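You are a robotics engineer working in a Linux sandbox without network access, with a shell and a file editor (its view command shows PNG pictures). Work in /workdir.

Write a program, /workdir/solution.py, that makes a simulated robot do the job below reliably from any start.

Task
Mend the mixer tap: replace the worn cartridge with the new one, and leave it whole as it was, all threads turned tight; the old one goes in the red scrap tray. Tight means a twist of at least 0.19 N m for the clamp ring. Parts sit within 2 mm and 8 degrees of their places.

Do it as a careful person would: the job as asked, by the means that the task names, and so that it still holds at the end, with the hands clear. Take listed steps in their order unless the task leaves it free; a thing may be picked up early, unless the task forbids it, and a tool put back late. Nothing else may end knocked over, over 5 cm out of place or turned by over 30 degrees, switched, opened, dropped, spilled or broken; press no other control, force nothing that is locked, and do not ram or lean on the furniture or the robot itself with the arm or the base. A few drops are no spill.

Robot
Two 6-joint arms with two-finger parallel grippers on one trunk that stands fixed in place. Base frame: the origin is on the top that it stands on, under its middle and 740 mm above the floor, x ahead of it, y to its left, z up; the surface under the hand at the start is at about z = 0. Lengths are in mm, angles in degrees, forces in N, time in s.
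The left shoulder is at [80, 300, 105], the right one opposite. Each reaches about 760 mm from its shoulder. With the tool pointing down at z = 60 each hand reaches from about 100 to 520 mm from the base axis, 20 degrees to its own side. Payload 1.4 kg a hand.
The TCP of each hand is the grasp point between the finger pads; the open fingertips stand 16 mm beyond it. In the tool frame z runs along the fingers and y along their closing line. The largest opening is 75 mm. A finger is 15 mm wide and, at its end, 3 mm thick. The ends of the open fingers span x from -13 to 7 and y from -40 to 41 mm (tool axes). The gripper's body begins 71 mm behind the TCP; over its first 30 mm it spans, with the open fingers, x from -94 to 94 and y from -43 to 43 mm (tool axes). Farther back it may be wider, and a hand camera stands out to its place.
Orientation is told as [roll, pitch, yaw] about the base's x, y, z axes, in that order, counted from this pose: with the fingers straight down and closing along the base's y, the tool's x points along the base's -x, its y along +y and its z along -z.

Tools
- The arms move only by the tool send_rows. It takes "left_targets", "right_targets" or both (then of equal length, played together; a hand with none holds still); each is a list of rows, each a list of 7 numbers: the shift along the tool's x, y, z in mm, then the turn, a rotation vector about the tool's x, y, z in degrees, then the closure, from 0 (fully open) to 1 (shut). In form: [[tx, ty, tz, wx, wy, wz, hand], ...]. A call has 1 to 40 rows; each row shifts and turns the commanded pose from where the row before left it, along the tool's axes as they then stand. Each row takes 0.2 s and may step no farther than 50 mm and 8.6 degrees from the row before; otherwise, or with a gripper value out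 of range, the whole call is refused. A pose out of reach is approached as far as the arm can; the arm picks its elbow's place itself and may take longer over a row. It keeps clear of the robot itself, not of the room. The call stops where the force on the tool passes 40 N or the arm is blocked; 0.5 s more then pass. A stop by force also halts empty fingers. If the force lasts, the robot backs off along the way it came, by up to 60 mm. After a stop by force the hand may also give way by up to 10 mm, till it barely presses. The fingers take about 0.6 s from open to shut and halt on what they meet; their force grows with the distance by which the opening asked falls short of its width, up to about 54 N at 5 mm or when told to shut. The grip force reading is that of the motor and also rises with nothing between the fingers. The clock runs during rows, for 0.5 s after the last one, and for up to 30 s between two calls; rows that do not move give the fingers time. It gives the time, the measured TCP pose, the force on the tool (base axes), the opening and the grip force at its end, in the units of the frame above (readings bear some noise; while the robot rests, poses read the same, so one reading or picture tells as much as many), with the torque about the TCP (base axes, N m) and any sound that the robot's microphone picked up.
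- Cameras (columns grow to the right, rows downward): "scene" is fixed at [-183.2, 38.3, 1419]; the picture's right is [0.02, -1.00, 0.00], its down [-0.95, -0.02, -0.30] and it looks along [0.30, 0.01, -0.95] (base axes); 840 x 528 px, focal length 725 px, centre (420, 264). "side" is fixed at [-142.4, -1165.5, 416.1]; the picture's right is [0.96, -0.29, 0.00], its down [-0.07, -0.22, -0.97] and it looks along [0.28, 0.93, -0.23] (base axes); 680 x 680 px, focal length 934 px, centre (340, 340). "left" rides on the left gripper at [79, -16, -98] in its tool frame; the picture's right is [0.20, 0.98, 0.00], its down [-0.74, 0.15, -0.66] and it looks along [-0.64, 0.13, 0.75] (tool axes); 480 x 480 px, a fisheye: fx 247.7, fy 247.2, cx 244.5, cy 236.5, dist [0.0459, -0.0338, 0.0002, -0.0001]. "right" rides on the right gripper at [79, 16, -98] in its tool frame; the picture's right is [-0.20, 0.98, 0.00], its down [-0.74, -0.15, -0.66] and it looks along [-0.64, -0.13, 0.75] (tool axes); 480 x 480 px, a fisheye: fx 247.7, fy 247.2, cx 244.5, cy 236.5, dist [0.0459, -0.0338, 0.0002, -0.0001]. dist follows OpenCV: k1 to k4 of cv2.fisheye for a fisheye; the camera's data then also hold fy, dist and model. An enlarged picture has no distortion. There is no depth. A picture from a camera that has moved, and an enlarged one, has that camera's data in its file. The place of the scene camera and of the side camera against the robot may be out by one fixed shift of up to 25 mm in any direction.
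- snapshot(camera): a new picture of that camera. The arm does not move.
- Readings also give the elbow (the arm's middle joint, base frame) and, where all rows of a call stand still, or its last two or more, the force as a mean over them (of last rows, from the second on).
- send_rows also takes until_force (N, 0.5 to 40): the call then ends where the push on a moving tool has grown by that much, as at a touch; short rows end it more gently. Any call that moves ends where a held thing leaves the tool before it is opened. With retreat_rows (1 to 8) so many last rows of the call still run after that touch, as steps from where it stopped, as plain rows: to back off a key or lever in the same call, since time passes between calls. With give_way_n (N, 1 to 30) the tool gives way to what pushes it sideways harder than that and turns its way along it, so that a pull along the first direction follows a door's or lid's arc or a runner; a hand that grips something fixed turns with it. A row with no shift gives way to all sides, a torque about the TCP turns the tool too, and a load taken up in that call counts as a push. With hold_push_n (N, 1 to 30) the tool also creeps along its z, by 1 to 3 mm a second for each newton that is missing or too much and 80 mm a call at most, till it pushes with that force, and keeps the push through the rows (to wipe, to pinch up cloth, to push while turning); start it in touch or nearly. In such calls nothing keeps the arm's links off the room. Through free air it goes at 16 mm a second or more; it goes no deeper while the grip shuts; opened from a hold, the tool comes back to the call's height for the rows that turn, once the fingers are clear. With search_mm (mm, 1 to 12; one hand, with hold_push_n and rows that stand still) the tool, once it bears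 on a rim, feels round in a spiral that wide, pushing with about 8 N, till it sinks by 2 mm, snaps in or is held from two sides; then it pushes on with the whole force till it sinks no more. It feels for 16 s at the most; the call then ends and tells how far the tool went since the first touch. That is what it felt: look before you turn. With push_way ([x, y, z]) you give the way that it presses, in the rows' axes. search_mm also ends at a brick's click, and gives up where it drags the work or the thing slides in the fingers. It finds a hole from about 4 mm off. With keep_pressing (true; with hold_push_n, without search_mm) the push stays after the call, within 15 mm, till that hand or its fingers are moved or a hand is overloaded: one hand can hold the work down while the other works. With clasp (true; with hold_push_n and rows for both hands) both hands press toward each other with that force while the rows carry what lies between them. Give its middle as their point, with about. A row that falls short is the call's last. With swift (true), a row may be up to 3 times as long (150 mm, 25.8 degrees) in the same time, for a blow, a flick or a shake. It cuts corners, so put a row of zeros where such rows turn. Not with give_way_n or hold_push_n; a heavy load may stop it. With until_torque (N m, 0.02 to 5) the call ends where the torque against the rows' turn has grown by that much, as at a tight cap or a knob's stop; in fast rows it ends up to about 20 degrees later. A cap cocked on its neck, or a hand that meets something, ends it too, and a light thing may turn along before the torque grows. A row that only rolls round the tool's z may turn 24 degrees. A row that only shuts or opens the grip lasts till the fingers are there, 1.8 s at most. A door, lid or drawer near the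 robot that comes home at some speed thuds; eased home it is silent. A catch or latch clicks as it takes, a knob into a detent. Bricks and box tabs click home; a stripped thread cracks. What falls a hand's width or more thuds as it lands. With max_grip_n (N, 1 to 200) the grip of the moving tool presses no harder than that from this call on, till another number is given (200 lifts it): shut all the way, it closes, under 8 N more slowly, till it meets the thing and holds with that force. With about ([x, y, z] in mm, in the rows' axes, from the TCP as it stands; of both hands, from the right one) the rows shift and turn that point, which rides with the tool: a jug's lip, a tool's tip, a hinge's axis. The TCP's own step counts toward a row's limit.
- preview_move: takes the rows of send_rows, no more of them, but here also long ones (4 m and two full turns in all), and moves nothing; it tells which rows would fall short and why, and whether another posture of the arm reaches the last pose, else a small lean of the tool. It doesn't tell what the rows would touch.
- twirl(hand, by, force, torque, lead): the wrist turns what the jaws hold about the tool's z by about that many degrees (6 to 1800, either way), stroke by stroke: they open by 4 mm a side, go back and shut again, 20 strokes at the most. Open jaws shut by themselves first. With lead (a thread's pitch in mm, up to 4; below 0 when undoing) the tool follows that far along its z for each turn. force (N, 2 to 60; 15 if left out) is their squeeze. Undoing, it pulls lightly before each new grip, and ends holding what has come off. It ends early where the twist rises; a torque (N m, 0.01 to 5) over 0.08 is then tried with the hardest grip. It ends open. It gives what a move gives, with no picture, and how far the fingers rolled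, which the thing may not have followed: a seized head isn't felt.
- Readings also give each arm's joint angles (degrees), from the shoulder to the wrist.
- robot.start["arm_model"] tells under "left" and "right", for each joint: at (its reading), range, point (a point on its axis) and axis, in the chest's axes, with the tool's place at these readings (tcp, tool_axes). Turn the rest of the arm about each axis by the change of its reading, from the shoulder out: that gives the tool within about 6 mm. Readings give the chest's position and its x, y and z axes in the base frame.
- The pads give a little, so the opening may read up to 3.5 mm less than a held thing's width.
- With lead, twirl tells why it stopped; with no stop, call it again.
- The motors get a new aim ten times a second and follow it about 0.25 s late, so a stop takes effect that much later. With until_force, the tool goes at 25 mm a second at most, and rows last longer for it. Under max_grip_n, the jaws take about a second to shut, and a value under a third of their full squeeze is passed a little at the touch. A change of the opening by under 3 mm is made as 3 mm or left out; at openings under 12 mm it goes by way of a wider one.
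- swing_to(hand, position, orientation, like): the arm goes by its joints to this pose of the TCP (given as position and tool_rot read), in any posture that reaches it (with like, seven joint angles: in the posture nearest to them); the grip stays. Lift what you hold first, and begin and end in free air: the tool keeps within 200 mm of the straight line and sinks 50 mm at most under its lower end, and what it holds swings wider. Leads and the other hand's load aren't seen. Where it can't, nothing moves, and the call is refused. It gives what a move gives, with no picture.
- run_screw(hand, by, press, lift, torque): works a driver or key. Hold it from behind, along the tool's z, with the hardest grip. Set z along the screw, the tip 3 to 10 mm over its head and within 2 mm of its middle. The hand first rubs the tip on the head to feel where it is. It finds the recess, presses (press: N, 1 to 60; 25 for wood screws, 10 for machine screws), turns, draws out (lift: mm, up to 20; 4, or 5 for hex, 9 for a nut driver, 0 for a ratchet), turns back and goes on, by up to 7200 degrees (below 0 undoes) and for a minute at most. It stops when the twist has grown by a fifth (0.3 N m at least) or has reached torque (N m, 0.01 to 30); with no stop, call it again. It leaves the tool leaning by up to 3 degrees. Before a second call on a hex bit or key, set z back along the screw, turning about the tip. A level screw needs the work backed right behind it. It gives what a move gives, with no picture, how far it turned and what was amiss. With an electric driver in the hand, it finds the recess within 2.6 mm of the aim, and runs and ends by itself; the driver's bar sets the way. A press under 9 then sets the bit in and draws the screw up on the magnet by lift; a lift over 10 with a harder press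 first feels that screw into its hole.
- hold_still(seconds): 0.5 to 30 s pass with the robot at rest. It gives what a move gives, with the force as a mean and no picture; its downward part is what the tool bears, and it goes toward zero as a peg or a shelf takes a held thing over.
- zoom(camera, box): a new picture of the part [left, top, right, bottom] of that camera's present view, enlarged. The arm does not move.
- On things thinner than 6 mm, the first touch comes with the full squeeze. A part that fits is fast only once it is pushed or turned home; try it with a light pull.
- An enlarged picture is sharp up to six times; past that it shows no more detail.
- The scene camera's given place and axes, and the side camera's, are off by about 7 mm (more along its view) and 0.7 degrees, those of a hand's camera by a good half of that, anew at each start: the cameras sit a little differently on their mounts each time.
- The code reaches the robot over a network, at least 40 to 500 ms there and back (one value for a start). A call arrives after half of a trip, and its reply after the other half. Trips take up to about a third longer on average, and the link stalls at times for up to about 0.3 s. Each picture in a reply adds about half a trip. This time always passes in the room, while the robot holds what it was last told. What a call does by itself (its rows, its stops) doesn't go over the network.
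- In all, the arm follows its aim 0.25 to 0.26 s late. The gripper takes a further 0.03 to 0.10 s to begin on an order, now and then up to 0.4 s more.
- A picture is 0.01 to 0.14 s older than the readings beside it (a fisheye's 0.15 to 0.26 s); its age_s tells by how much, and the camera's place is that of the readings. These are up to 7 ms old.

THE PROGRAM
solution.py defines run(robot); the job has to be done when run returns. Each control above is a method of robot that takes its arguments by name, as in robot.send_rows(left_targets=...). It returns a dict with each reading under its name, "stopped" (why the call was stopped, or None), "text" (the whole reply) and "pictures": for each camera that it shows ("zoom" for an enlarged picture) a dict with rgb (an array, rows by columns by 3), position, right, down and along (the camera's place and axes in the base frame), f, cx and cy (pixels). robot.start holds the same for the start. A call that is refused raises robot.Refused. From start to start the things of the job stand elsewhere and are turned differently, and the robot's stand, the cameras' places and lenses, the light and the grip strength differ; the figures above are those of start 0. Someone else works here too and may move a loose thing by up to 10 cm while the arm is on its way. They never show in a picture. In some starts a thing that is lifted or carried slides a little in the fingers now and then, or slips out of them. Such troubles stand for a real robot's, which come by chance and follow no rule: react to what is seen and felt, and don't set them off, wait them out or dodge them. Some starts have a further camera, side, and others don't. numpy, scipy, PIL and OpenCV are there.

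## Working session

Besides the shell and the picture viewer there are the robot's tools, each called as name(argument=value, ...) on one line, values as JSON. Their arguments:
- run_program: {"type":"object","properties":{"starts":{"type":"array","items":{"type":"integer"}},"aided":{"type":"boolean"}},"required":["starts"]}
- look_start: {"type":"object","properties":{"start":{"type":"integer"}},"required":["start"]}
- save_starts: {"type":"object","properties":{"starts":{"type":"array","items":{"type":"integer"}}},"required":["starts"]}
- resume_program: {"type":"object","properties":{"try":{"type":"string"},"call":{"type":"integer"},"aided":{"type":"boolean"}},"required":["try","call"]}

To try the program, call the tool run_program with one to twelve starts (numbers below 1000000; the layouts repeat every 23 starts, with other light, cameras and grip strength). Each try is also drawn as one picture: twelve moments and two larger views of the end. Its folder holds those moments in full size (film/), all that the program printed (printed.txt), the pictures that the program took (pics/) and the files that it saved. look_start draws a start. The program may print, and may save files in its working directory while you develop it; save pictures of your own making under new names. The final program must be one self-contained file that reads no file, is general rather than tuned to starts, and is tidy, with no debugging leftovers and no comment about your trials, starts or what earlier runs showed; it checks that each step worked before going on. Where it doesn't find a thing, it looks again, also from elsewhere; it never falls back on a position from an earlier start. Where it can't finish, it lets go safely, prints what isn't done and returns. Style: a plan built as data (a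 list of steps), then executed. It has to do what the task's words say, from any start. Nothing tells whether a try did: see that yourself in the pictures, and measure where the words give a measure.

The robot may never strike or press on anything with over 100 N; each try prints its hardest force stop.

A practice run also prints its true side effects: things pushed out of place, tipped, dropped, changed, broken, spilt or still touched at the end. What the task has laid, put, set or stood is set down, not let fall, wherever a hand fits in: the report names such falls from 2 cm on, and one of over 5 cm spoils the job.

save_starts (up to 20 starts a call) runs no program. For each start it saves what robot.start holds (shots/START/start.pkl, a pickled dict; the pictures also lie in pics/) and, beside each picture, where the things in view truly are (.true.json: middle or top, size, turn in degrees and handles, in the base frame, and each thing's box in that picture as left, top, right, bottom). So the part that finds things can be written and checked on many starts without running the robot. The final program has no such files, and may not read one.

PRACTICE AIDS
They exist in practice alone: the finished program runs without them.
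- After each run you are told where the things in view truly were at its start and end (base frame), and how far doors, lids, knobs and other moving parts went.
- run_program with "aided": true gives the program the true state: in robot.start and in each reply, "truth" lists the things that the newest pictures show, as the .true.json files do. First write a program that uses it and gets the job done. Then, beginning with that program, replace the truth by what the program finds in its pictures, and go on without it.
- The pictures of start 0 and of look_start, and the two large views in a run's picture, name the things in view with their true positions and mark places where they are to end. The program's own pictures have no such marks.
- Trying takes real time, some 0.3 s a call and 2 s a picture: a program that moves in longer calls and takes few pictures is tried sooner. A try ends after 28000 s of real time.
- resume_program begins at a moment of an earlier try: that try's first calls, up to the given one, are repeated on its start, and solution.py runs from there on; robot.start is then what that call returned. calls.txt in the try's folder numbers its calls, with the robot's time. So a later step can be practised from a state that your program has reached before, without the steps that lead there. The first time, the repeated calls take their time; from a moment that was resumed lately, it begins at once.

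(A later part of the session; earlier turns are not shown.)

```bash
cd /workdir && sed -n 1130,1545p solution.py
```

```text
SEEN = 0.55     # share of a model's edges that must show where it is expected
FOUND = 0.62    # where it is searched for
SURE = 0.77     # where a part that may lie anyhow is to be believed on one look
CLEAR = 0.82    # where no other way of lying need be tried
TILES = [np.array([x, y, 0.0]) for x in (170, 410) for y in range(-600, 601, 240)]


def best_of(finds):
    return max(finds, key=lambda find: find[0], default=(0.0, None))


def alike(part, a, b):
    return np.abs(balls_at(a, part.balls()) - balls_at(b, part.balls())).max() < 8 and a.R[:, 2] @ b.R[:, 2] > 0.9


def has_its_tint(view, pose, thing):
    if thing.tint is None:
        return True
    channel, wanted = thing.tint
    spread = np.random.default_rng(0).uniform(-0.7, 0.7, (400, 3)) * (thing.radius, thing.radius, thing.height / 2)
    rgb = view.colours(view.pixel(pose(spread + Z * thing.height / 2)))
    rival = np.maximum(rgb[:, 2 - channel], rgb[:, 1] * (channel == RED))
    return (np.mean(rgb[:, channel] > 1.5 * rival + 10) > 0.1) == wanted


def slot_turn(view, pose):
    """By how much the slot in a cartridge's red foot is turned from the x of its pose: 0 or 90."""
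    face = 90 * round(bearing(pose.inv(view.eye)) / 90)

    def red(angles):
        rgb = view.colours(view.pixel(pose([heading(face + a) * 14.3 + Z * z for a in angles for z in (1.6, 2.4, 3.2)])))
        return float(np.mean(rgb[:, 0] - rgb[:, 1]))

    beside = max(red((-30, -26, -22)), red((22, 26, 30)))
    return (face if red((-5, 0, 5)) < 0.6 * beside else face + 90) % 180


class Lookout(Bench):
    def screens(self, apart=None):
        """What the hand puts between its camera and the table."""
        return [self.arm.fingers()] + [Placed(part.shapes, self.world(part)) for part in self.at("hand") if part is not apart]

    def tap_screen(self, apart=None):
        known = self.body.place == "table" and apart is not self.body
        return [Placed([*self.tap_shapes(apart), SPOUT_TIP], self.tap)] if known else []

    # ---- searching

    def hunt(self, camera, thing, centre, reach, rests, sway=0.0):
        """Search a square of the table for a thing in one of its rests; gives the best (share, pose), or (0, None)."""
        shapes, by_hand = self.shapes_of(thing), camera is self.arm
        size = max(thing.radius, thing.height / 2, getattr(thing, "blade", 0) * 0.7)
        view = camera.snapshot() if by_hand and reach + size > 100 else camera.zoom(centre, reach + size)
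        screens = self.tap_screen(thing) + (self.screens() if by_hand else [])
        cell = min(0.08, 9 / thing.radius) * max(1, len(rests) / 1000)   # as an angle from the camera
        count = int(np.ceil(reach / np.linalg.norm(centre - view.eye) / cell))
        steps = ((np.arange(count) + 0.5) * 2 / count - 1) * reach
        cells = [np.array([centre[0] + x, centre[1] + y, 0]) for x in steps for y in steps]
        cells = [c + Z * self.floor(c, thing) for c in cells if -50 < c[0] < 620 and abs(c[1]) < 800]
        slack = np.clip(0.05 * size, 1.2, 4.5)
        fallen = by_hand and isinstance(thing, Part)
        enough = 1.0 if fallen else CLEAR if thing is self.tray else FOUND   # the share that ends the search
        tried, finds = [], []
        poses = [rest.shifted(c) for c in cells for rest in rests]
        for merit, pose in sweep(view, shapes, poses, reach / count, slack, screens):
            if merit < 0.4 or len(tried) > (7 if fallen else 3) or best_of(finds)[0] > enough:
                break
            middle = pose(Z * thing.height / 2)
            again = any((np.abs(pose.twist_to(p)) < (*[3 * slack + 6] * 3, 20, 20, 20)).all() for p in tried)
            miscoloured = thing is self.tray and not has_its_tint(view, pose, thing)
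            if again or miscoloured or self.taken(thing, pose) or not view.shows(view.pixel(middle)):
                continue
            tried.append(pose)
            close = view if by_hand and (size > 50 or reach < 60) else camera.zoom(middle, 1.5 * size)
            ray = unit(middle - close.eye)
            cov = doubt(pose, 1.5 * slack, 6 if fallen else (0.7, 0.7, 4), 15 * (shapes is CARTRIDGE), sway, close.eye)
            cov[:3, :3] += np.outer(ray, ray) * (8 if fallen else 15) ** 2
            fit = fit_pose([close], shapes, pose, cov, screens, tries=3)
            if thing is self.body:   # its plate looks the same from both sides, so keep the way it was known to face
                about, facing = fit.pose * raised(0, 180), thing.pose.R[:, 0] if thing.pose else np.zeros(3)
                fit = max(fit, refine_pose([close], shapes, about, about, cov, screens),
                          key=lambda f: f.share + f.pose.R[:, 0] @ facing)
            share = fit.share - 0.12 * (fallen and fit.points < 80)   # a few edges match by chance
            if share > FOUND and has_its_tint(close, fit.pose, thing):
                finds.append((share, fit.pose if by_hand else self.grounded(thing, fit.pose, ray)))
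        return best_of(finds)

    def taken(self, thing, pose):
        """Whether a part at a pose would be where another part is known to be."""
        for other in self.at("table") if isinstance(thing, Part) else ():
            a, b = balls_at(pose, thing.balls())[:, None], balls_at(other.pose, other.balls())
            if other is not thing and (np.linalg.norm(a[..., :3] - b[:, :3], axis=-1) < a[..., 3] + b[:, 3] - 16).any():
                return True
        return False

    def grounded(self, thing, pose, ray):
        """A pose seen from afar, slid along the line of sight until it rests on what lies under it."""
        rest = max(thing.rests, key=lambda r: np.trace(r.R.T @ pose.R))
        drop = self.floor(pose(Z * thing.height / 2), thing) + rest.p[2] - pose.p[2]
        return Pose(pose.p + ray * drop / ray[2], turn(Z * rotvec(pose.R @ rest.R.T)[2]) @ rest.R)

    def changes(self, near):
        """Points of the table where something has come that is not known to be there, the likeliest first."""
        self.stow()
        view, slop = self.overhead.snapshot(), np.ones((5, 5), np.uint8)
        before = self.before.smooth * np.median(view.smooth + 1) / np.median(self.before.smooth + 1)
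        change = np.maximum(view.smooth - cv2.dilate(before, slop), cv2.erode(before, slop) - view.smooth).max(axis=2)
        cap = np.full(change.shape, 30, np.float32)
        for most, balls in ((8, self.first_places), (0, self.cover("tap", "table"))):
            for ball in balls:
                cv2.circle(cap, view.pixel(ball[:3]).astype(int).tolist(), int(ball[3] * view.scale(ball[:3])) + 3, most, -1)
        change = cv2.GaussianBlur(change.clip(0, cap), (0, 0), 4)
        rows, columns = np.nonzero((change == cv2.dilate(change, np.ones((21, 21), np.uint8))) & (change > 1.5))
        points = view.on_level(np.c_[columns, rows], BOARD_TOP + 20)
        merit = change[rows, columns] / (150 + np.linalg.norm((points - near)[:, :2], axis=1))
        return points[np.argsort(-merit)[:8]]

    def look_at(self, point, anew=False):
        """Bring the hand's camera near a point, from a side where the tap does not hide it; anew: from another side."""
        arm, blocks = self.arm, self.blocks()
        way, out = arm.azimuth(point), np.linalg.norm((point - arm.joints.foot)[:2])
        under = arm.joints.foot + heading(way) * np.clip(out, 235, 450)
        poses = [arm.lifted(Pose(under - heading(way + side) * 35, attitude(way + side, 0)), height)
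                 for height in (120, 210) for side in (0, 50, -50, 95, -95)]

        def merit(pose):
            hidden = self.tap_screen()[0].hides(point[None], (pose * arm.camera).p, 10)[0]
            stale = anew and pose.R[:, 1] @ arm.tool.R[:, 1] > 0.8
            spare = min(room(balls_at(pose, self.load()), blocks).min(), 15)
            return spare - 12 * (hidden + 0.9 * stale) - 99 * (arm.margin(pose) < 1)

        poses.sort(key=merit, reverse=True)
        self.travel(next((pose for pose in poses if arm.reaches([pose], arm.width)), poses[0]))

    def lookouts(self, thing):
        """Searches (camera, centre, reach, rests) for a thing; moves the arm so that each can be made."""
        arm = self.arm
        start = thing.pose.p if thing.pose else self.tap.p if self.tap else np.mean(TILES, axis=0)
        tiles = sorted((t for t in TILES if np.linalg.norm(t - arm.joints.foot) < 620), key=lambda t: np.linalg.norm(t - start))
        rests = thing.rests
        if isinstance(thing, Part) and self.before:
            rests = thing.lyings()
            arm.grip(FULL_OPENING)
            if np.linalg.norm((start - self.tap.p)[:2]) < 45:
                self.travel(pinching(self.tap(Z * 195), attitude(arm.azimuth(self.tap.p), 25)))
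                self.see_tap(focus=50, radius=70)
                levels = np.arange(thing.seat, thing.entry + 4, 4) - PLATE_TOP
                yield arm, self.tap(Z * 130), 4, [rest.shifted(Z * z) for rest in thing.rests for z in levels]
            for points in (lambda: [np.r_[start[:2], BOARD_TOP + 20]], lambda: self.changes(start)):
                for point in points():
                    self.look_at(point)
                    yield arm, point, 40, rests
        else:
            wide = thing is self.body or thing is self.tray
            squares = [(start, 450)] if wide else [(start, 130)] + [(tile, 125) for tile in tiles if isinstance(thing, Part)]
            yield self.overhead, *squares[0], rests
            for azimuth in (85, 40):
                self.stow(azimuth)
                for square in squares:
                    yield self.overhead, *square, rests
        for tile in [np.r_[start[:2], 0], *tiles]:
            way = arm.azimuth(tile)
            out = np.clip(np.linalg.norm((tile - arm.joints.foot)[:2]) - 70, 230, 400)
            self.travel(arm.lifted(Pose(arm.joints.foot + heading(way) * out, attitude(way, 10)), 220))
            yield arm, tile, 125, rests

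    def hunt_part(self, part, centre, reach, rests):
        """Search with the hand's camera for a part that lies flat or, in a small square, leans anyhow."""
        find = self.hunt(self.arm, part, centre, reach, rests)
        if find[0] < CLEAR and reach < 60:
            find = best_of([find, self.hunt(self.arm, part, centre, reach, part.leanings())])
        return find

    def locate(self, thing):
        """Search for a thing whose place is not known; a doubtful part is looked at again from another side."""
        if thing.place != "lost":
            return
        finds, pose = [], None
        for camera, centre, reach, rests in self.lookouts(thing):
            if camera is self.overhead or not isinstance(thing, Part):
                pose = self.hunt(camera, thing, centre, reach, rests)[1]
            else:
                share, pose = self.hunt_part(thing, centre, reach, rests)
                if pose and share < SURE:
                    middle = pose(Z * thing.height / 2)
                    self.look_at(middle, anew=True)
                    second = self.hunt_part(thing, middle, min(reach, 20), rests)
                    finds += [(share, pose), second]
                    pose = second[1] if second[0] > SURE or (second[1] and alike(thing, pose, second[1])) else None
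            if pose:
                break
        pose = pose or best_of(finds)[1]
        need(pose, f"the {thing.name} is nowhere to be seen")
        self.put(thing, "tap" if isinstance(thing, Part) and pose.p[2] > self.tap.p[2] + 70 else "table", pose)

    # ---- looking closely

    def sight(self, shapes, expected, cov, screens, focus, radius):
        """Find shapes in a wide picture, then exactly in an enlarged one; looks again if they hardly show."""
        for doubt_factor in (1, 4):
            wide = self.arm.snapshot()
            rough = fit_pose([wide], shapes, expected, cov * doubt_factor, screens)
            views = [wide, self.arm.zoom(rough.pose(Z * focus), radius)]
            fit = fit_pose(views, shapes, expected, cov * doubt_factor, screens, near=rough)
            if fit.share > 0.66:
                break
        return views, fit

    def see_tap(self, apart=None, focus=None, radius=45, shift=3.0, sway=0.3):
        """Look at the tap, leaving one of its parts out of the fit; gives the pictures."""
        screens = self.screens() + ([Placed(apart.shapes, self.world(apart))] if apart else [])
        cov = doubt(self.tap, shift, spin=shift, sway=sway, pivot=self.arm.tool.p)
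        views, fit = self.sight(self.tap_shapes(apart), self.tap, cov, screens, focus or self.tap_top() - 25, radius)
        if fit.share < SEEN:
            self.lose(self.body, "the tap is not where it was")
        self.body.pose = fit.pose
        return views

    def see_on_tap(self, part):
        views = self.see_tap(part, focus=part.pose.p[2] + part.height / 2)
        pose = self.world(part)
        cov = doubt(pose, (0.7, 0.7, 3), 1.5, spin=3)
        fit = fit_pose(views, part.shapes, pose, cov, self.screens() + self.tap_screen(part))
        if fit.share < SEEN:
            self.lose(part, f"the {part.name} does not show on the tap")
        self.put(part, "tap", fit.pose)

    def see_on_table(self, thing):
        pose, screens = thing.pose, self.screens() + self.tap_screen()
        cov = doubt(pose, (5, 5, 3), (0.5, 0.5, 4) if pose.lean < 2 else (2, 2, 4))
        radius = max(42, 1.2 * thing.radius, 55 * (thing.shapes is LEVER))
        views, fit = self.sight(thing.shapes, pose, cov, screens, thing.height / 2, radius)
        keyed = thing.shapes is CARTRIDGE and pose.lean < thing.stands
        if keyed:
            turned = [fit.pose * raised(0, spin) for spin in range(-36, 46, 12)]
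            fit = max((refine_pose(views, CARTRIDGE, p, p, doubt(p, 1, 0.5, spin=8), screens) for p in turned),
                      key=lambda f: f.share + f.shares[1] / 2)
        if fit.share < SEEN:
            self.lose(thing, f"the {thing.name} is not where it was")
        thing.pose = fit.pose * raised(0, slot_turn(views[1], fit.pose) if keyed else 0)

    def see_in_hand(self, part, views=None):
        """Look how the held part sits between the fingers; tells whether it showed."""
        views = views or [self.arm.zoom(self.world(part)((part.blade / 4, 0, part.height / 2)), 48)]
        if not self.grips():
            self.lose(part, f"the {part.name} is not between the fingers")
        pivot = Pose(self.arm.tool(PINCH), self.world(part).R)
        held = pivot.inv * self.world(part)
        for size in (1, 2.5):
            spin = 2.5 * size * (part.blade > 0 and self.grip.width == part.width)
            cov = doubt(pivot, (2.5 * size, 0.7, 2.5 * size), (0.7, 4 * size, 0.7), spin, axes=self.arm.tool.R)
            fit = fit_pose(views, [Placed(part.shapes, held)], pivot, cov, self.screens(part), tries=3)
            if fit.share > 0.7:
                break
        if fit.share > SEEN:
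            self.put(part, "hand", fit.pose * held)
        return fit.share > SEEN


# ---------------------------------------------------------------- choosing grips and spots

PULL = 70.0      # how far the soft arm may have to aim upward to draw a part off the tap
CROSSWISE = 75   # turned so far from facing outward, the hand can tilt fully both ways to stand a part up


def rightings(pose, line):
    """(merit, attitude) in which to set down a fallen part, held across a line, so that it ends nearer to upright."""
    if pose.lean > 135:
        return [(40 - short, turn(way * line * (90 - short)) @ pose.R) for way in (1, -1) for short in (0, 5, 10)]
    axis = unit(np.cross(pose.R[:, 2], Z))
    return [(40 - short / 2, turn(axis * (pose.lean - short)) @ pose.R) for short in range(0, 25, 6) if short < pose.lean / 2]


def awkwardness(part, rest, hand, turned):
    """By how many degrees the next grip misses its best turn, if a part is set down in a rest by a hand turned so far."""
    own = bearing(hand.R[:, 1])
    if rest.lean < 45:
        return abs(wrap(turned + (rest.yaw - 90 - own if part.blade else 0)))
    lines = [line for clasp in part.clasps if clasp.rights for line in clasp.lines(rest)]
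    line = max(lines, key=lambda line: line @ hand.R[:, 1], default=hand.R[:, 1])
    return abs(abs(wrap(turned + bearing(line) - own, 180)) - CROSSWISE)


class Planner(Lookout):
    def best_first(self, rated):
        """Entries (merit, ...) by merit, stirred the more the oftener the step has failed, so that a new try differs."""
        stir = np.random.default_rng(self.tries).uniform(0, np.clip(6 * self.tries - 6, 0, 24), len(rated))
        return [rated[k] for k in np.argsort(-stir - [entry[0] for entry in rated], kind="stable")]

    def placings(self, pose, spins, hand, rise, balls, blocks, floor):
        """The like placings of a part as (ease, pose); hand is the hand's pose in its frame."""
        natural = self.arm.azimuth(pose.p) - bearing((pose * hand).R[:, 1]) + 90
        poses = [pose * raised(0, spin) for spin in spins if abs(wrap(spin - natural)) < 112]
        return [(self.ease([p * hand, (p * hand).shifted(Z * rise)], balls, blocks, floor), p) for p in poses] or [(UNFIT, pose)]

    def tap_placing(self, part, hand):
        balls, rise = self.arm.balls(part.width + GAPE), max(45, part.entry + 16 - part.seat)
        return best_of(self.placings(self.tap * raised(part.seat), part.spins, hand, rise, balls, self.blocks(self.body), 0))

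    def upright_grip(self, part, for_tap):
        """The grip on a standing part that is easiest here and, if asked, at the tap."""
        pose, on_tap, rated = self.world(part), part.place == "tap", []
        floor = part.underside(pose)
        balls, blocks = self.arm.balls(part.width + GAPE), self.blocks(self.body if on_tap else part, floor)
        rise = PULL if on_tap else 35
        for facing in part.facings:
            for tilt in (20, 28, 36, 10, 0):
                hand = pinching(Z * part.pinch, attitude(facing, tilt))
                limit = self.tap_placing(part, hand)[0] if for_tap else np.inf
                rated += [(min(ease, limit) - abs(tilt - 20) / 6, placing, hand)
                          for ease, placing in self.placings(pose, part.spins, hand, rise, balls, blocks, floor)
                          if min(ease, limit) > UNFIT]
        for ease, placing, hand in self.best_first(rated)[:12]:
            if self.arm.reaches([(placing * hand).shifted(Z * z) for z in (rise, -4)], part.width + GAPE):
                self.put(part, part.place, placing)
                return Grip(hand, part.width)
        return None

    def clasp_hands(self, part, clasp, line, floor):
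        """(ease, gape, pose) with which the hand can close on a part across a line."""
        blocks, gapes = self.blocks(part, floor), {g: self.arm.balls(min(clasp.width + g, FULL_OPENING)) for g in (GAPE, 10)}
        for tilt in range(-42, 55, 6):
            hand = pinching(part.pose(clasp.point), attitude(bearing(line) - 90, tilt))
            for gape, balls in gapes.items():
                ease = self.ease([hand, hand.shifted(Z * 50)], balls, blocks, floor)
                if ease > UNFIT:
                    yield ease - abs(tilt - 10) / 12 - (GAPE - gape) / 3 + 3 * clasp.rights, gape, hand
                    break

    def clasping_grip(self, part, to_right):
        """A grip on a part that lies anyhow; if asked and where possible, one by which it can be turned toward upright."""
        pose, floor, rated = part.pose, part.underside(part.pose), []
        for clasp in part.clasps:
            balls = self.arm.balls(clasp.width + GAPE)
            for line in clasp.lines(pose):
                level = unit(line * (1, 1, 0))
                squared = Pose(pose(clasp.point), swivel(line, level) @ pose.R) * Pose(-clasp.point)
                ends = [(0, squared.R)] + (rightings(squared, level) if to_right and clasp.rights else [])
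                rests = [(merit, part.resting(R)) for merit, R in ends]
                for ease, gape, hand in self.clasp_hands(part, clasp, line, floor):
                    held = squared.inv * hand
                    rated += [(ease + merit, rest, Grip(held, clasp.width, gape, (rest.R, squared.R)))
                              for merit, rest in rests if lowest(rest * held, balls) > 0]
        for merit, rest, grip in self.best_first(rated)[:150]:
            hand = grip.on(pose)
            if len(self.handy_turns(rest * grip.hand)) > 1 and self.arm.reaches([hand.shifted(Z * 50), hand], grip.opening):
                return grip
        return None

    def choose_grip(self, part, for_tap):
        grip = None
        if part.place == "tap" or part.pose.lean < part.stands:
            grip = (for_tap and self.upright_grip(part, True)) or self.upright_grip(part, False)
        if not grip and part.place == "table":
            grip = self.clasping_grip(part, for_tap)
        if not grip:
            self.make_room(self.world(part).p)
            self.lose(part, f"the {part.name} is out of reach")
        return grip

    def facing(self, point, hand, turned):
        """The frame at a point in which the hand faces away from its arm, turned by an angle."""
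        return upright(point, self.arm.azimuth(point) + turned + 90 - bearing(hand.R[:, 1]))

    def handy_turns(self, hand):
        """The turns from facing outward at which the arm can hold the hand in this way over the board."""
        point = self.arm.joints.foot + self.arm.outward(self.tap.p) * HANDY + Z * BOARD_TOP
        return [turned for turned in range(-180, 180, 15) if self.arm.margin(self.facing(point, hand, turned) * hand) > 8]

    def spots(self, part, rest):
        """(merit, pose) on the board, well back from the table's far edge, where the held part has room in a rest."""
        foot, blocks, hand, rated = self.arm.joints.foot, self.blocks(), rest * part.pose.inv, []
        next_hand = [(*unit(rest.R[:, 2] * (1, 1, 0) + Z) * out, radius) for out, radius in ((90, 40), (170, 60))]
        balls = np.r_[balls_at(hand, self.load()), next_hand]
        turns = sorted((awkwardness(part, rest, hand, turned), turned) for turned in self.handy_turns(hand) or [0])[:5]
        for point in self.board.pose([(x, y, BOARD_TOP) for x in range(-105, 106, 15) for y in range(-225, 226, 15)]):
            if self.floor(point, part) < self.board.pose.p[2] + BOARD_TOP + 1:
                effort = np.linalg.norm(point - self.tap.p) + abs(np.linalg.norm(point - foot) - HANDY) + point[0]
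                for awkward, turned in turns:
                    spot = self.facing(point, hand, turned)
                    spare = room(balls_at(spot, balls), blocks).min()
                    if spare > 8:
                        rated.append((min(spare, 38) - effort / 12 - awkward / 3, spot * rest))
        return rated

    def free_spot(self, part):
        for rest in self.grip.rests_of(part):
            for _, spot in self.best_first(self.spots(part, rest)):
                hand = spot * part.pose.inv
                poses = [hand.shifted(by) for by in (Z * 50, -Z * 14, hand.R[:, 2] * -30)]
                nearer = [pose.shifted(-12 * self.arm.outward(pose.p)) for pose in poses]
                if all(self.arm.margin(pose) > 4 for pose in poses) and self.arm.reaches(nearer, self.grip.opening):
                    return spot
        raise Trouble("the board has no free spot")

    def tray_spot(self, part):
        rest, blocks = self.grip.rests_of(part)[-1], self.blocks()
        balls = np.r_[self.arm.balls(self.grip.opening), balls_at(part.pose, part.balls() * (1, 1, 1, 0.7))]
        spots = {x: self.tray.pose * upright((x, 0, TRAY_FLOOR)) for x in (0, -22, 22)}
        hand = rest * part.pose.inv
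        return best_of([(ease - abs(x), spot) for x in spots
                        for ease, spot in self.placings(spots[x], ANY_WAY, hand, 55, balls, blocks, 0)])[1] * rest


# ---------------------------------------------------------------- handling the parts

THREAD_PITCH = 1.5
RING_LOOSE = 96.0   # height of the clamp ring's foot when it rests on the thread
FIRM, AT_STOP = 0.35, 0.6   # N m at the wrist, which include the wrist's own friction
PUSHES = (14, 24, 33)


class Handler(Planner):
    def see(self, part):
        """Look at a part before taking it; tells whether it is about as it was thought to be."""
        before = self.world(part)
```

```bash
cd /workdir && sed -n 1545,1950p solution.py
```

```text
        before = self.world(part)
        if part.place == "tap":
            self.see_on_tap(part)
        else:
            self.see_on_table(part)
        return (np.abs(before.twist_to(self.world(part))) < 10).all()

    def over(self, part, hand):
        """A pose of the hand raised until the fingertips are clear of a part."""
        balls = balls_at(self.world(part), part.balls())
        top = self.tap.p[2] + self.tap_top() if part.place == "tap" else (balls[:, 2] + balls[:, 3]).max() - 4
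        return hand.shifted(Z * (top + 28 - hand(PINCH)[2]))

    def pick(self, part, for_tap):
        """Take a part from the tap or the table."""
        arm, on_tap = self.arm, part.place == "tap"
        for _ in range(3):
            self.grip = grip = self.choose_grip(part, for_tap)
            arm.grip(grip.opening)
            self.travel(self.over(part, grip.on(self.world(part))))
            if self.see(part):
                break
        self.go(self.over(part, grip.on(self.world(part))).shifted(-Z * 4), shake=True)
        self.go(grip.on(self.world(part)).shifted(Z * 3), until_force=12)
        need(self.see(part), f"the {part.name} has shifted")
        self.settle(grip.on(self.world(part)))
        arm.grip(0)
        if not self.grips():
            self.lose(part, f"the fingers missed the {part.name}")
        part.place, part.pose = "hand", grip.squared(arm.tool.inv * self.world(part))
        if on_tap:
            self.pull(part)
        else:
            self.go(arm.goal.shifted(Z * 28), pace=4)

    def steer(self, part, upright_as, rise, pace):
        """Aim the held part up or down, righting it and giving way sideways, since the arm leans under load."""
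        arm, pose, felt = self.arm, self.world(part), self.arm.reading("wrist_force")[:2]
        twist = np.r_[0.25 * (felt - felt.clip(-3, 3)), rise, 0.6 * pose.twist_to(upright_as)[3:]]
        goal = pose.nudged(twist) * pose.inv * arm.goal
        self.go(arm.lifted(goal, goal.p[2]) if rise > 0 else goal, pace=pace)
        need(self.grips(), f"the {part.name} has left the fingers")

    def pull(self, part):
        """Draw the held part straight up until it is clear of the tap."""
        arm, start, slack = self.arm, self.world(part), self.arm.goal
        for _ in range(22):
            lag, clear = arm.goal.p[2] - arm.tool.p[2], self.tap.inv(self.world(part).p)[2] - part.entry
            if clear > 6 and lag < 12:
                return
            if (clear > 14 and lag > 25) or arm.reading("wrist_force")[2] < -PUSHES[-1]:
                break
            if lag > 12:
                stopped = arm.strain(8)
                need(not stopped, stopped)
            else:
                self.steer(part, start, 8, pace=4)
        self.go(slack, pace=4)
        raise Trouble(f"the {part.name} does not come off")

    def hold(self, part, for_tap=False):
        """Have a part in the hand; for the tap, by way of standing it up or of a handier spot if need be."""
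        for count in range(12):
            self.tries = max(self.tries, count - 2)
            self.locate(part)
            if part.place != "hand":
                self.pick(part, for_tap)
            if self.see_in_hand(part) and (not for_tap or self.suits_tap(part)):
                return
            self.lay_aside(part)
        raise Trouble(f"no grip on the {part.name} will do")

    def suits_tap(self, part):
        return not self.grip.attitudes and self.tap_placing(part, part.pose.inv)[0] > UNFIT

    def release(self):
        self.arm.grip(self.grip.opening)
        if not self.arm.aim_known:
            self.arm.reset_aim()

    def set_down(self, part, spot):
        """Lower the held part onto a spot under it until it touches, let go, and see where it has come to rest."""
        arm, seen = self.arm, self.see_in_hand(part)
        self.go((spot * part.pose.inv).shifted(Z * (9 if seen else 20)), shake=True)
        for force in (5, 10):
            arm.line((spot * part.pose.inv).shifted(-Z * 14), pace=2.5, until_force=force)
            above = self.world(part).p[2] - spot.p[2]
            if above < 4.5:
                break
        if seen and above > 8:
            self.blocked.append(post(*spot.p[:2], 15, spot.p[2] + above))
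        need((abs(above) < 8 or not seen) and self.grips(), f"the {part.name} did not come down on its spot")
        stands = seen and not self.grip.attitudes
        self.put(part, "table" if stands else "lost", self.world(part))
        self.release()
        if stands:
            self.go(self.over(part, arm.goal))
            self.see_on_table(part)
        else:
            self.go(arm.goal.shifted(-arm.goal.R[:, 2] * 30))
            self.go(arm.lifted(arm.goal, arm.goal.p[2] + 25))
            self.locate(part)

    def lay_aside(self, part):
        """Set the held part down on a free spot."""
        spot = self.free_spot(part)
        self.travel((spot * part.pose.inv).shifted(Z * 20))
        self.set_down(part, spot)

    def see_over_tap(self, part, focus):
        need(self.see_in_hand(part, self.see_tap(focus=focus, radius=48)), f"the {part.name} does not show in the hand")

    def align(self, part, height, spin):
        """Bring the held part over the tap, with its foot at a height."""
        for _ in range(5):
            self.see_over_tap(part, height + 5)
            goal = self.tap * raised(height, spin)
            miss = self.world(part).twist_to(goal)
            if np.linalg.norm(miss[:2]) < 0.9 and abs(miss[2]) < 3 and np.linalg.norm(miss[3:]) < 1.2:
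                return
            self.settle(goal * part.pose.inv)
        need(np.linalg.norm(miss[:2]) < 2.5, f"the {part.name} does not line up with the tap")

    def press(self, part, force, spin):
        """Push the held part down until the wrist feels a force or the part snaps in."""
        for _ in range(30):
            missing = force - self.arm.reading("wrist_force")[2]
            if missing < 0 or self.arm.snapped:
                return
            self.steer(part, self.tap * raised(0, spin), -np.clip(missing / 2, 3, 6), pace=2)
        raise Trouble(f"the {part.name} meets no resistance")

    def push_home(self, part, home, forces, spin):
        """Push the held part onto the tap, harder and harder until it is home, and let go; lift it if it catches."""
        tap, self.arm.snapped = self.tap, False
        for force in forces:
            self.press(part, force, spin)
            self.see_over_tap(part, home + 20)
            reached = self.tap.inv * self.world(part)
            if self.arm.snapped if part.snaps else reached.p[2] < home + 0.7:
                break
        self.body.pose = tap  # the loaded arm bends, which made the tap seem lower
        caught = reached.p[2] > part.mouth - 1
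        self.go(tap * reached.shifted(Z * 10 * caught) * part.pose.inv, pace=4)
        need(not caught, f"the {part.name} catches on the tap")
        self.put(part, "tap", tap * reached)
        self.release()

    # ---- the thread

    def on_ring(self, ring, offset, tilt):
        return pinching(self.tap(Z * (ring.pose.p[2] + ring.pinch)), attitude(self.arm.azimuth(self.tap.p) + offset, tilt))

    def ring_tilt(self, ring):
        """The least tilt of the hand with which the wrist has room for whole strokes."""
        def margin(tilt):
            return min(self.arm.margin(self.on_ring(ring, offset, tilt).shifted(Z * 18)) for offset in range(-80, 81, 20))

        return max(range(0, 21, 4), key=lambda tilt: min(margin(tilt), 2))

    def over_ring(self):
        return pinching(self.tap(Z * 168), attitude(self.arm.azimuth(self.tap.p), 20))

    def roll(self, by, rise=0.0, **options):
        """Turn the hand about the tap's axis, counterclockwise from above."""
        axis, n = upright(self.tap(Z * 105)), int(1 + abs(by) / 8)
        start = axis.inv * self.arm.goal
        return self.arm.follow([axis * raised(rise * min(1, 3 * k / n), by * k / n) * start for k in range(1, n + 1)], **options)

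    def rolled(self):
        return wrap(bearing(self.arm.goal.R[:, 1]) - 90 - self.arm.azimuth(self.tap.p))

    def roll_to(self, offset):
        stopped = self.roll(offset - self.rolled())
        need(not stopped, stopped)

    def take_ring(self, ring, offset, tilt):
        """Shut the fingers on the ring, with the hand turned by offset from facing outward."""
        arm, self.grip = self.arm, Grip(Pose(), ring.width)
        self.release()
        if np.linalg.norm(arm.tool(PINCH) - self.on_ring(ring, 0, tilt)(PINCH)) > 15:
            self.travel(self.over_ring())
            self.see_on_tap(ring)
            self.go(self.over_ring(), shake=True)
            self.go(self.on_ring(ring, 0, tilt), until_force=12)
        self.roll_to(offset)
        self.see_on_tap(ring)
        self.settle(self.on_ring(ring, offset, tilt))
        arm.grip(0)
        need(self.grips(), "the fingers missed the clamp ring")

    def leave_ring(self, ring):
        self.release()
        self.roll_to(0)
        self.see_on_tap(ring)
        self.go(self.over_ring())


# ---------------------------------------------------------------- the job

class Job(Handler):
    def find_tap(self):
        self.locate(self.body)
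        self.arm = self.arm_near(self.tap.p)

    def spot_tap(self, camera, sway=0.0):
        """The tap's pose as a camera whose own place is not yet known well shows it."""
        pose = self.hunt(camera, self.body, self.tap.p, 70, [raised(0, self.tap.yaw)], sway)[1]
        if not pose:
            self.lose(self.body, "the tap is not where it was")
        return pose

    def hover(self, height, tilt, roll):
        self.travel(Pose(self.tap(Z * height), attitude(self.arm.azimuth(self.tap.p), tilt) @ turn(Z * roll)))

    def see_fingers(self):
        """Learn where the camera sits on the hand from the open fingers, against another background at each try."""
        arm = self.arm
        arm.grip(FULL_OPENING)
        self.hover(215, 25, (0, 55, -55)[self.tries % 3])
        view = arm.zoom(arm.tool.p, 62)
        for shift in (4.5, 7, 10, 14):
            fit = fit_pose([view], fingers(arm.width), arm.tool, doubt(arm.tool, shift, sway=0.35, pivot=view.eye), tries=4)
            if fit.share > (0.8 if self.tries < 3 else 0.7):
                arm.mount = arm.mount * arm.tool.inv * fit.pose
                return
        raise Trouble("the fingers do not show clearly")

    def calibrate(self):
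        """Learn the camera's place on the hand, then the joints' offsets from several views of the tap."""
        arm = self.arm
        self.see_fingers()
        self.body.pose = self.spot_tap(arm, sway=3)
        sightings, guess = [], upright((*self.tap.p[:2], BOARD_TOP + 120), self.tap.yaw)
        for tilt, roll in ((25, 0), (17, 55), (17, -55), (35, 0)):
            if sightings:
                self.hover(195, tilt, roll)
            self.see_tap(focus=110, radius=55, shift=4, sway=2 / (1 + len(sightings)))
            sightings.append((arm.angles, arm.tool.inv * self.tap * raised(120)))
            middle, misfit = arm.learn(sightings, guess)
            self.body.pose = middle * raised(-120)
        need(misfit < 6, "the views of the tap do not agree")

    def survey(self):
        """Match the overhead camera to the arm by the tap, and find the other things."""
        self.stow()
        self.overhead.shift += self.tap.p - self.spot_tap(self.overhead).p
        picture = self.overhead.snapshot()
        for thing in (self.board, self.tray, self.parts["new"]):
            self.locate(thing)
        self.before, self.first_places = picture, self.cover("tap", "table")

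    def take_off(self, part):
        self.locate(part)
        if part.place != "table":
            self.hold(part)
            self.lay_aside(part)

    def unscrew(self, ring):
        """Turn the ring stroke by stroke, pulling lightly, until it leaves its thread, and lift it off."""
        self.locate(ring)
        if ring.place != "tap":
            return
        arm, tilt = self.arm, self.ring_tilt(ring)
        for _ in range(18):
            self.take_ring(ring, -82, tilt)
            level, held = arm.tool.p[2], arm.tool.inv * self.world(ring)
            stopped = self.roll(164, rise=10)
            need(not stopped, stopped)
            if arm.tool.p[2] - level > 5 and ring.pose.p[2] > RING_LOOSE - 1.5:
                ring.place, ring.pose = "hand", held
                return self.pull(ring)
            self.go(arm.goal.shifted(-Z * 9), pace=3)
            ring.pose = raised(min(RING_LOOSE, ring.pose.p[2] + THREAD_PITCH / 2))
        raise Trouble("the clamp ring does not come off its thread")

    def in_tray(self, part):
        middle = self.tray.pose.inv(self.world(part)(Z * part.height / 2))
        return part.place == "table" and (np.abs(middle) < (46, 36, part.height / 2 + 12)).all()

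    def scrap(self, part):
        """Set a part down in the tray; one that has fallen in is set down anew, if it can be gripped."""
        for thing in (self.tray, part):
            self.locate(thing)
        if self.in_tray(part) and self.tries > 2:
            return
        self.hold(part)
        self.travel((self.tray_spot(part) * part.pose.inv).shifted(Z * 55))
        self.see_on_table(self.tray)
        spot = self.tray_spot(part)
        self.travel((spot * part.pose.inv).shifted(Z * 45))
        self.set_down(part, spot)
        need(self.in_tray(part), f"the {part.name} is not in the tray")

    def install(self, part):
        """Set a part on the tap and push it home; the clamp ring only as far as its thread."""
        arm, loose = self.arm, part is self.parts["ring"]
        home = RING_LOOSE if loose else part.seat
        self.hold(part, for_tap=True)
        seat = self.tap_placing(part, part.pose.inv)[1]
        spin = (self.tap.inv * seat).yaw
        self.travel((seat * part.pose.inv).shifted(Z * (part.entry + 12 - part.seat)))
        if part.mouth < part.entry:
            self.align(part, part.entry + 10, spin)
        self.align(part, part.mouth + 6, spin)
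        self.push_home(part, home, (7,) if loose else PUSHES, spin)
        self.see_on_tap(part)
        self.go(self.over(part, arm.goal))
        need(part.pose.p[2] < home + 1.8 and part.pose.lean < 4, f"the {part.name} does not sit in its place")
        need(arm.snapped or not part.snaps, f"the {part.name} has not snapped home")

    def tighten(self, ring):
        """Screw the ring down until it meets its stop, or stays firm while the fingers slip."""
        self.locate(ring)
        if ring.place != "tap":
            self.install(ring)
        arm, tilt = self.arm, self.ring_tilt(ring)
        for _ in range(18):
            self.take_ring(ring, 82, tilt)
            stopped = self.roll(-150, rise=-6, until_torque=0.2)
            ring.pose = raised(max(ring.seat, ring.pose.p[2] - THREAD_PITCH * 0.4))
            twists = []
            while stopped and len(twists) < 18 and max(twists, default=0) < AT_STOP and self.rolled() > -85:
                self.roll(-3)
                twists.append(arm.reading("wrist_torque")[2])
            if max(twists, default=0) > AT_STOP or sum(twist > FIRM for twist in twists) > 10:
                self.roll(4)
                self.leave_ring(ring)
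                need(ring.pose.p[2] < ring.seat + 1, "the clamp ring has jammed on its thread")
                for part in self.at("tap"):
                    part.pose = raised(part.seat)
                return
        raise Trouble("the clamp ring does not come tight")

    # ---- when a step fails

    def recover(self):
        """Get the hand clear, leaving behind a part that sticks in the tap."""
        arm = self.arm
        if arm.closure == 1 and self.grips():
            arm.reset_aim()
        for part in self.at("hand"):
            pose = self.world(part)
            if not self.grips():
                self.put(part, "lost", pose)
            elif (np.abs(self.tap.inv(pose.p) - Z * part.seat) < (8, 8, part.mouth - part.seat + 2)).all():
                self.put(part, "tap", pose)
        if not self.at("hand"):
            self.release()
        if arm.tool.p[2] < 190:
            arm.line(arm.lifted(arm.goal, min(190, arm.tool.p[2] + 70)), pace=6)
        self.locate(self.body)

    def attempt(self, step, *parts):
        """Try a step until it has worked; gives the last trouble if it has not."""
        trouble = None
        for count in range(7):
            self.tries = count
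            try:
                if trouble:
                    self.recover()
                step(self, *parts)
                return None
            except (Trouble, self.robot.Refused) as error:
                trouble = str(error)
        return trouble

    def let_go(self):
        """Put down what the hand holds, where it is if it cannot be laid aside, and move the hand clear."""
        self.attempt(Job.recover)
        for part in self.at("hand"):
            if self.attempt(Job.lay_aside, part) and part.place == "hand":
                self.arm.line(self.arm.goal.shifted(-Z * self.arm.tool.p[2]), pace=4, until_force=6)
                self.put(part, "table", self.world(part))
                self.attempt(Job.recover)
        self.attempt(Job.stow)


PLAN = [
    ("find the tap", Job.find_tap),
    ("calibrate the arm at the tap", Job.calibrate),
    ("find the board, the tray and the new cartridge", Job.survey),
    ("take the lever off", Job.take_off, "lever"),
    ("take the dome cover off", Job.take_off, "dome"),
    ("unscrew the clamp ring", Job.unscrew, "ring"),
    ("lay the clamp ring aside", Job.take_off, "ring"),
    ("put the worn cartridge in the scrap tray", Job.scrap, "worn"),
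    ("put the new cartridge in", Job.install, "new"),
    ("set the clamp ring on", Job.install, "ring"),
    ("tighten the clamp ring", Job.tighten, "ring"),
    ("put the dome cover on", Job.install, "dome"),
    ("put the lever on", Job.install, "lever"),
    ("move the hand clear", Job.stow),
]


def run(robot):
    job = Job(robot)
    for number, (what, step, *names) in enumerate(PLAN):
        trouble = job.attempt(step, *(job.parts[name] for name in names))
        if trouble:
            job.let_go()
            print(f"Could not {what}: {trouble}.")
            print("Not done: " + "; ".join(entry[0] for entry in PLAN[number:]) + ".")
            return
    print("The tap is mended and the worn cartridge is in the scrap tray.")
```

```bash
cd /workdir && cp solution.py final_050.py && md5sum solution.py && df -h . | tail -1
```

```text
5f431c66256d273e951ef63db468e339  solution.py
/dev/vda        252G  9.7G   72G  12% /
```

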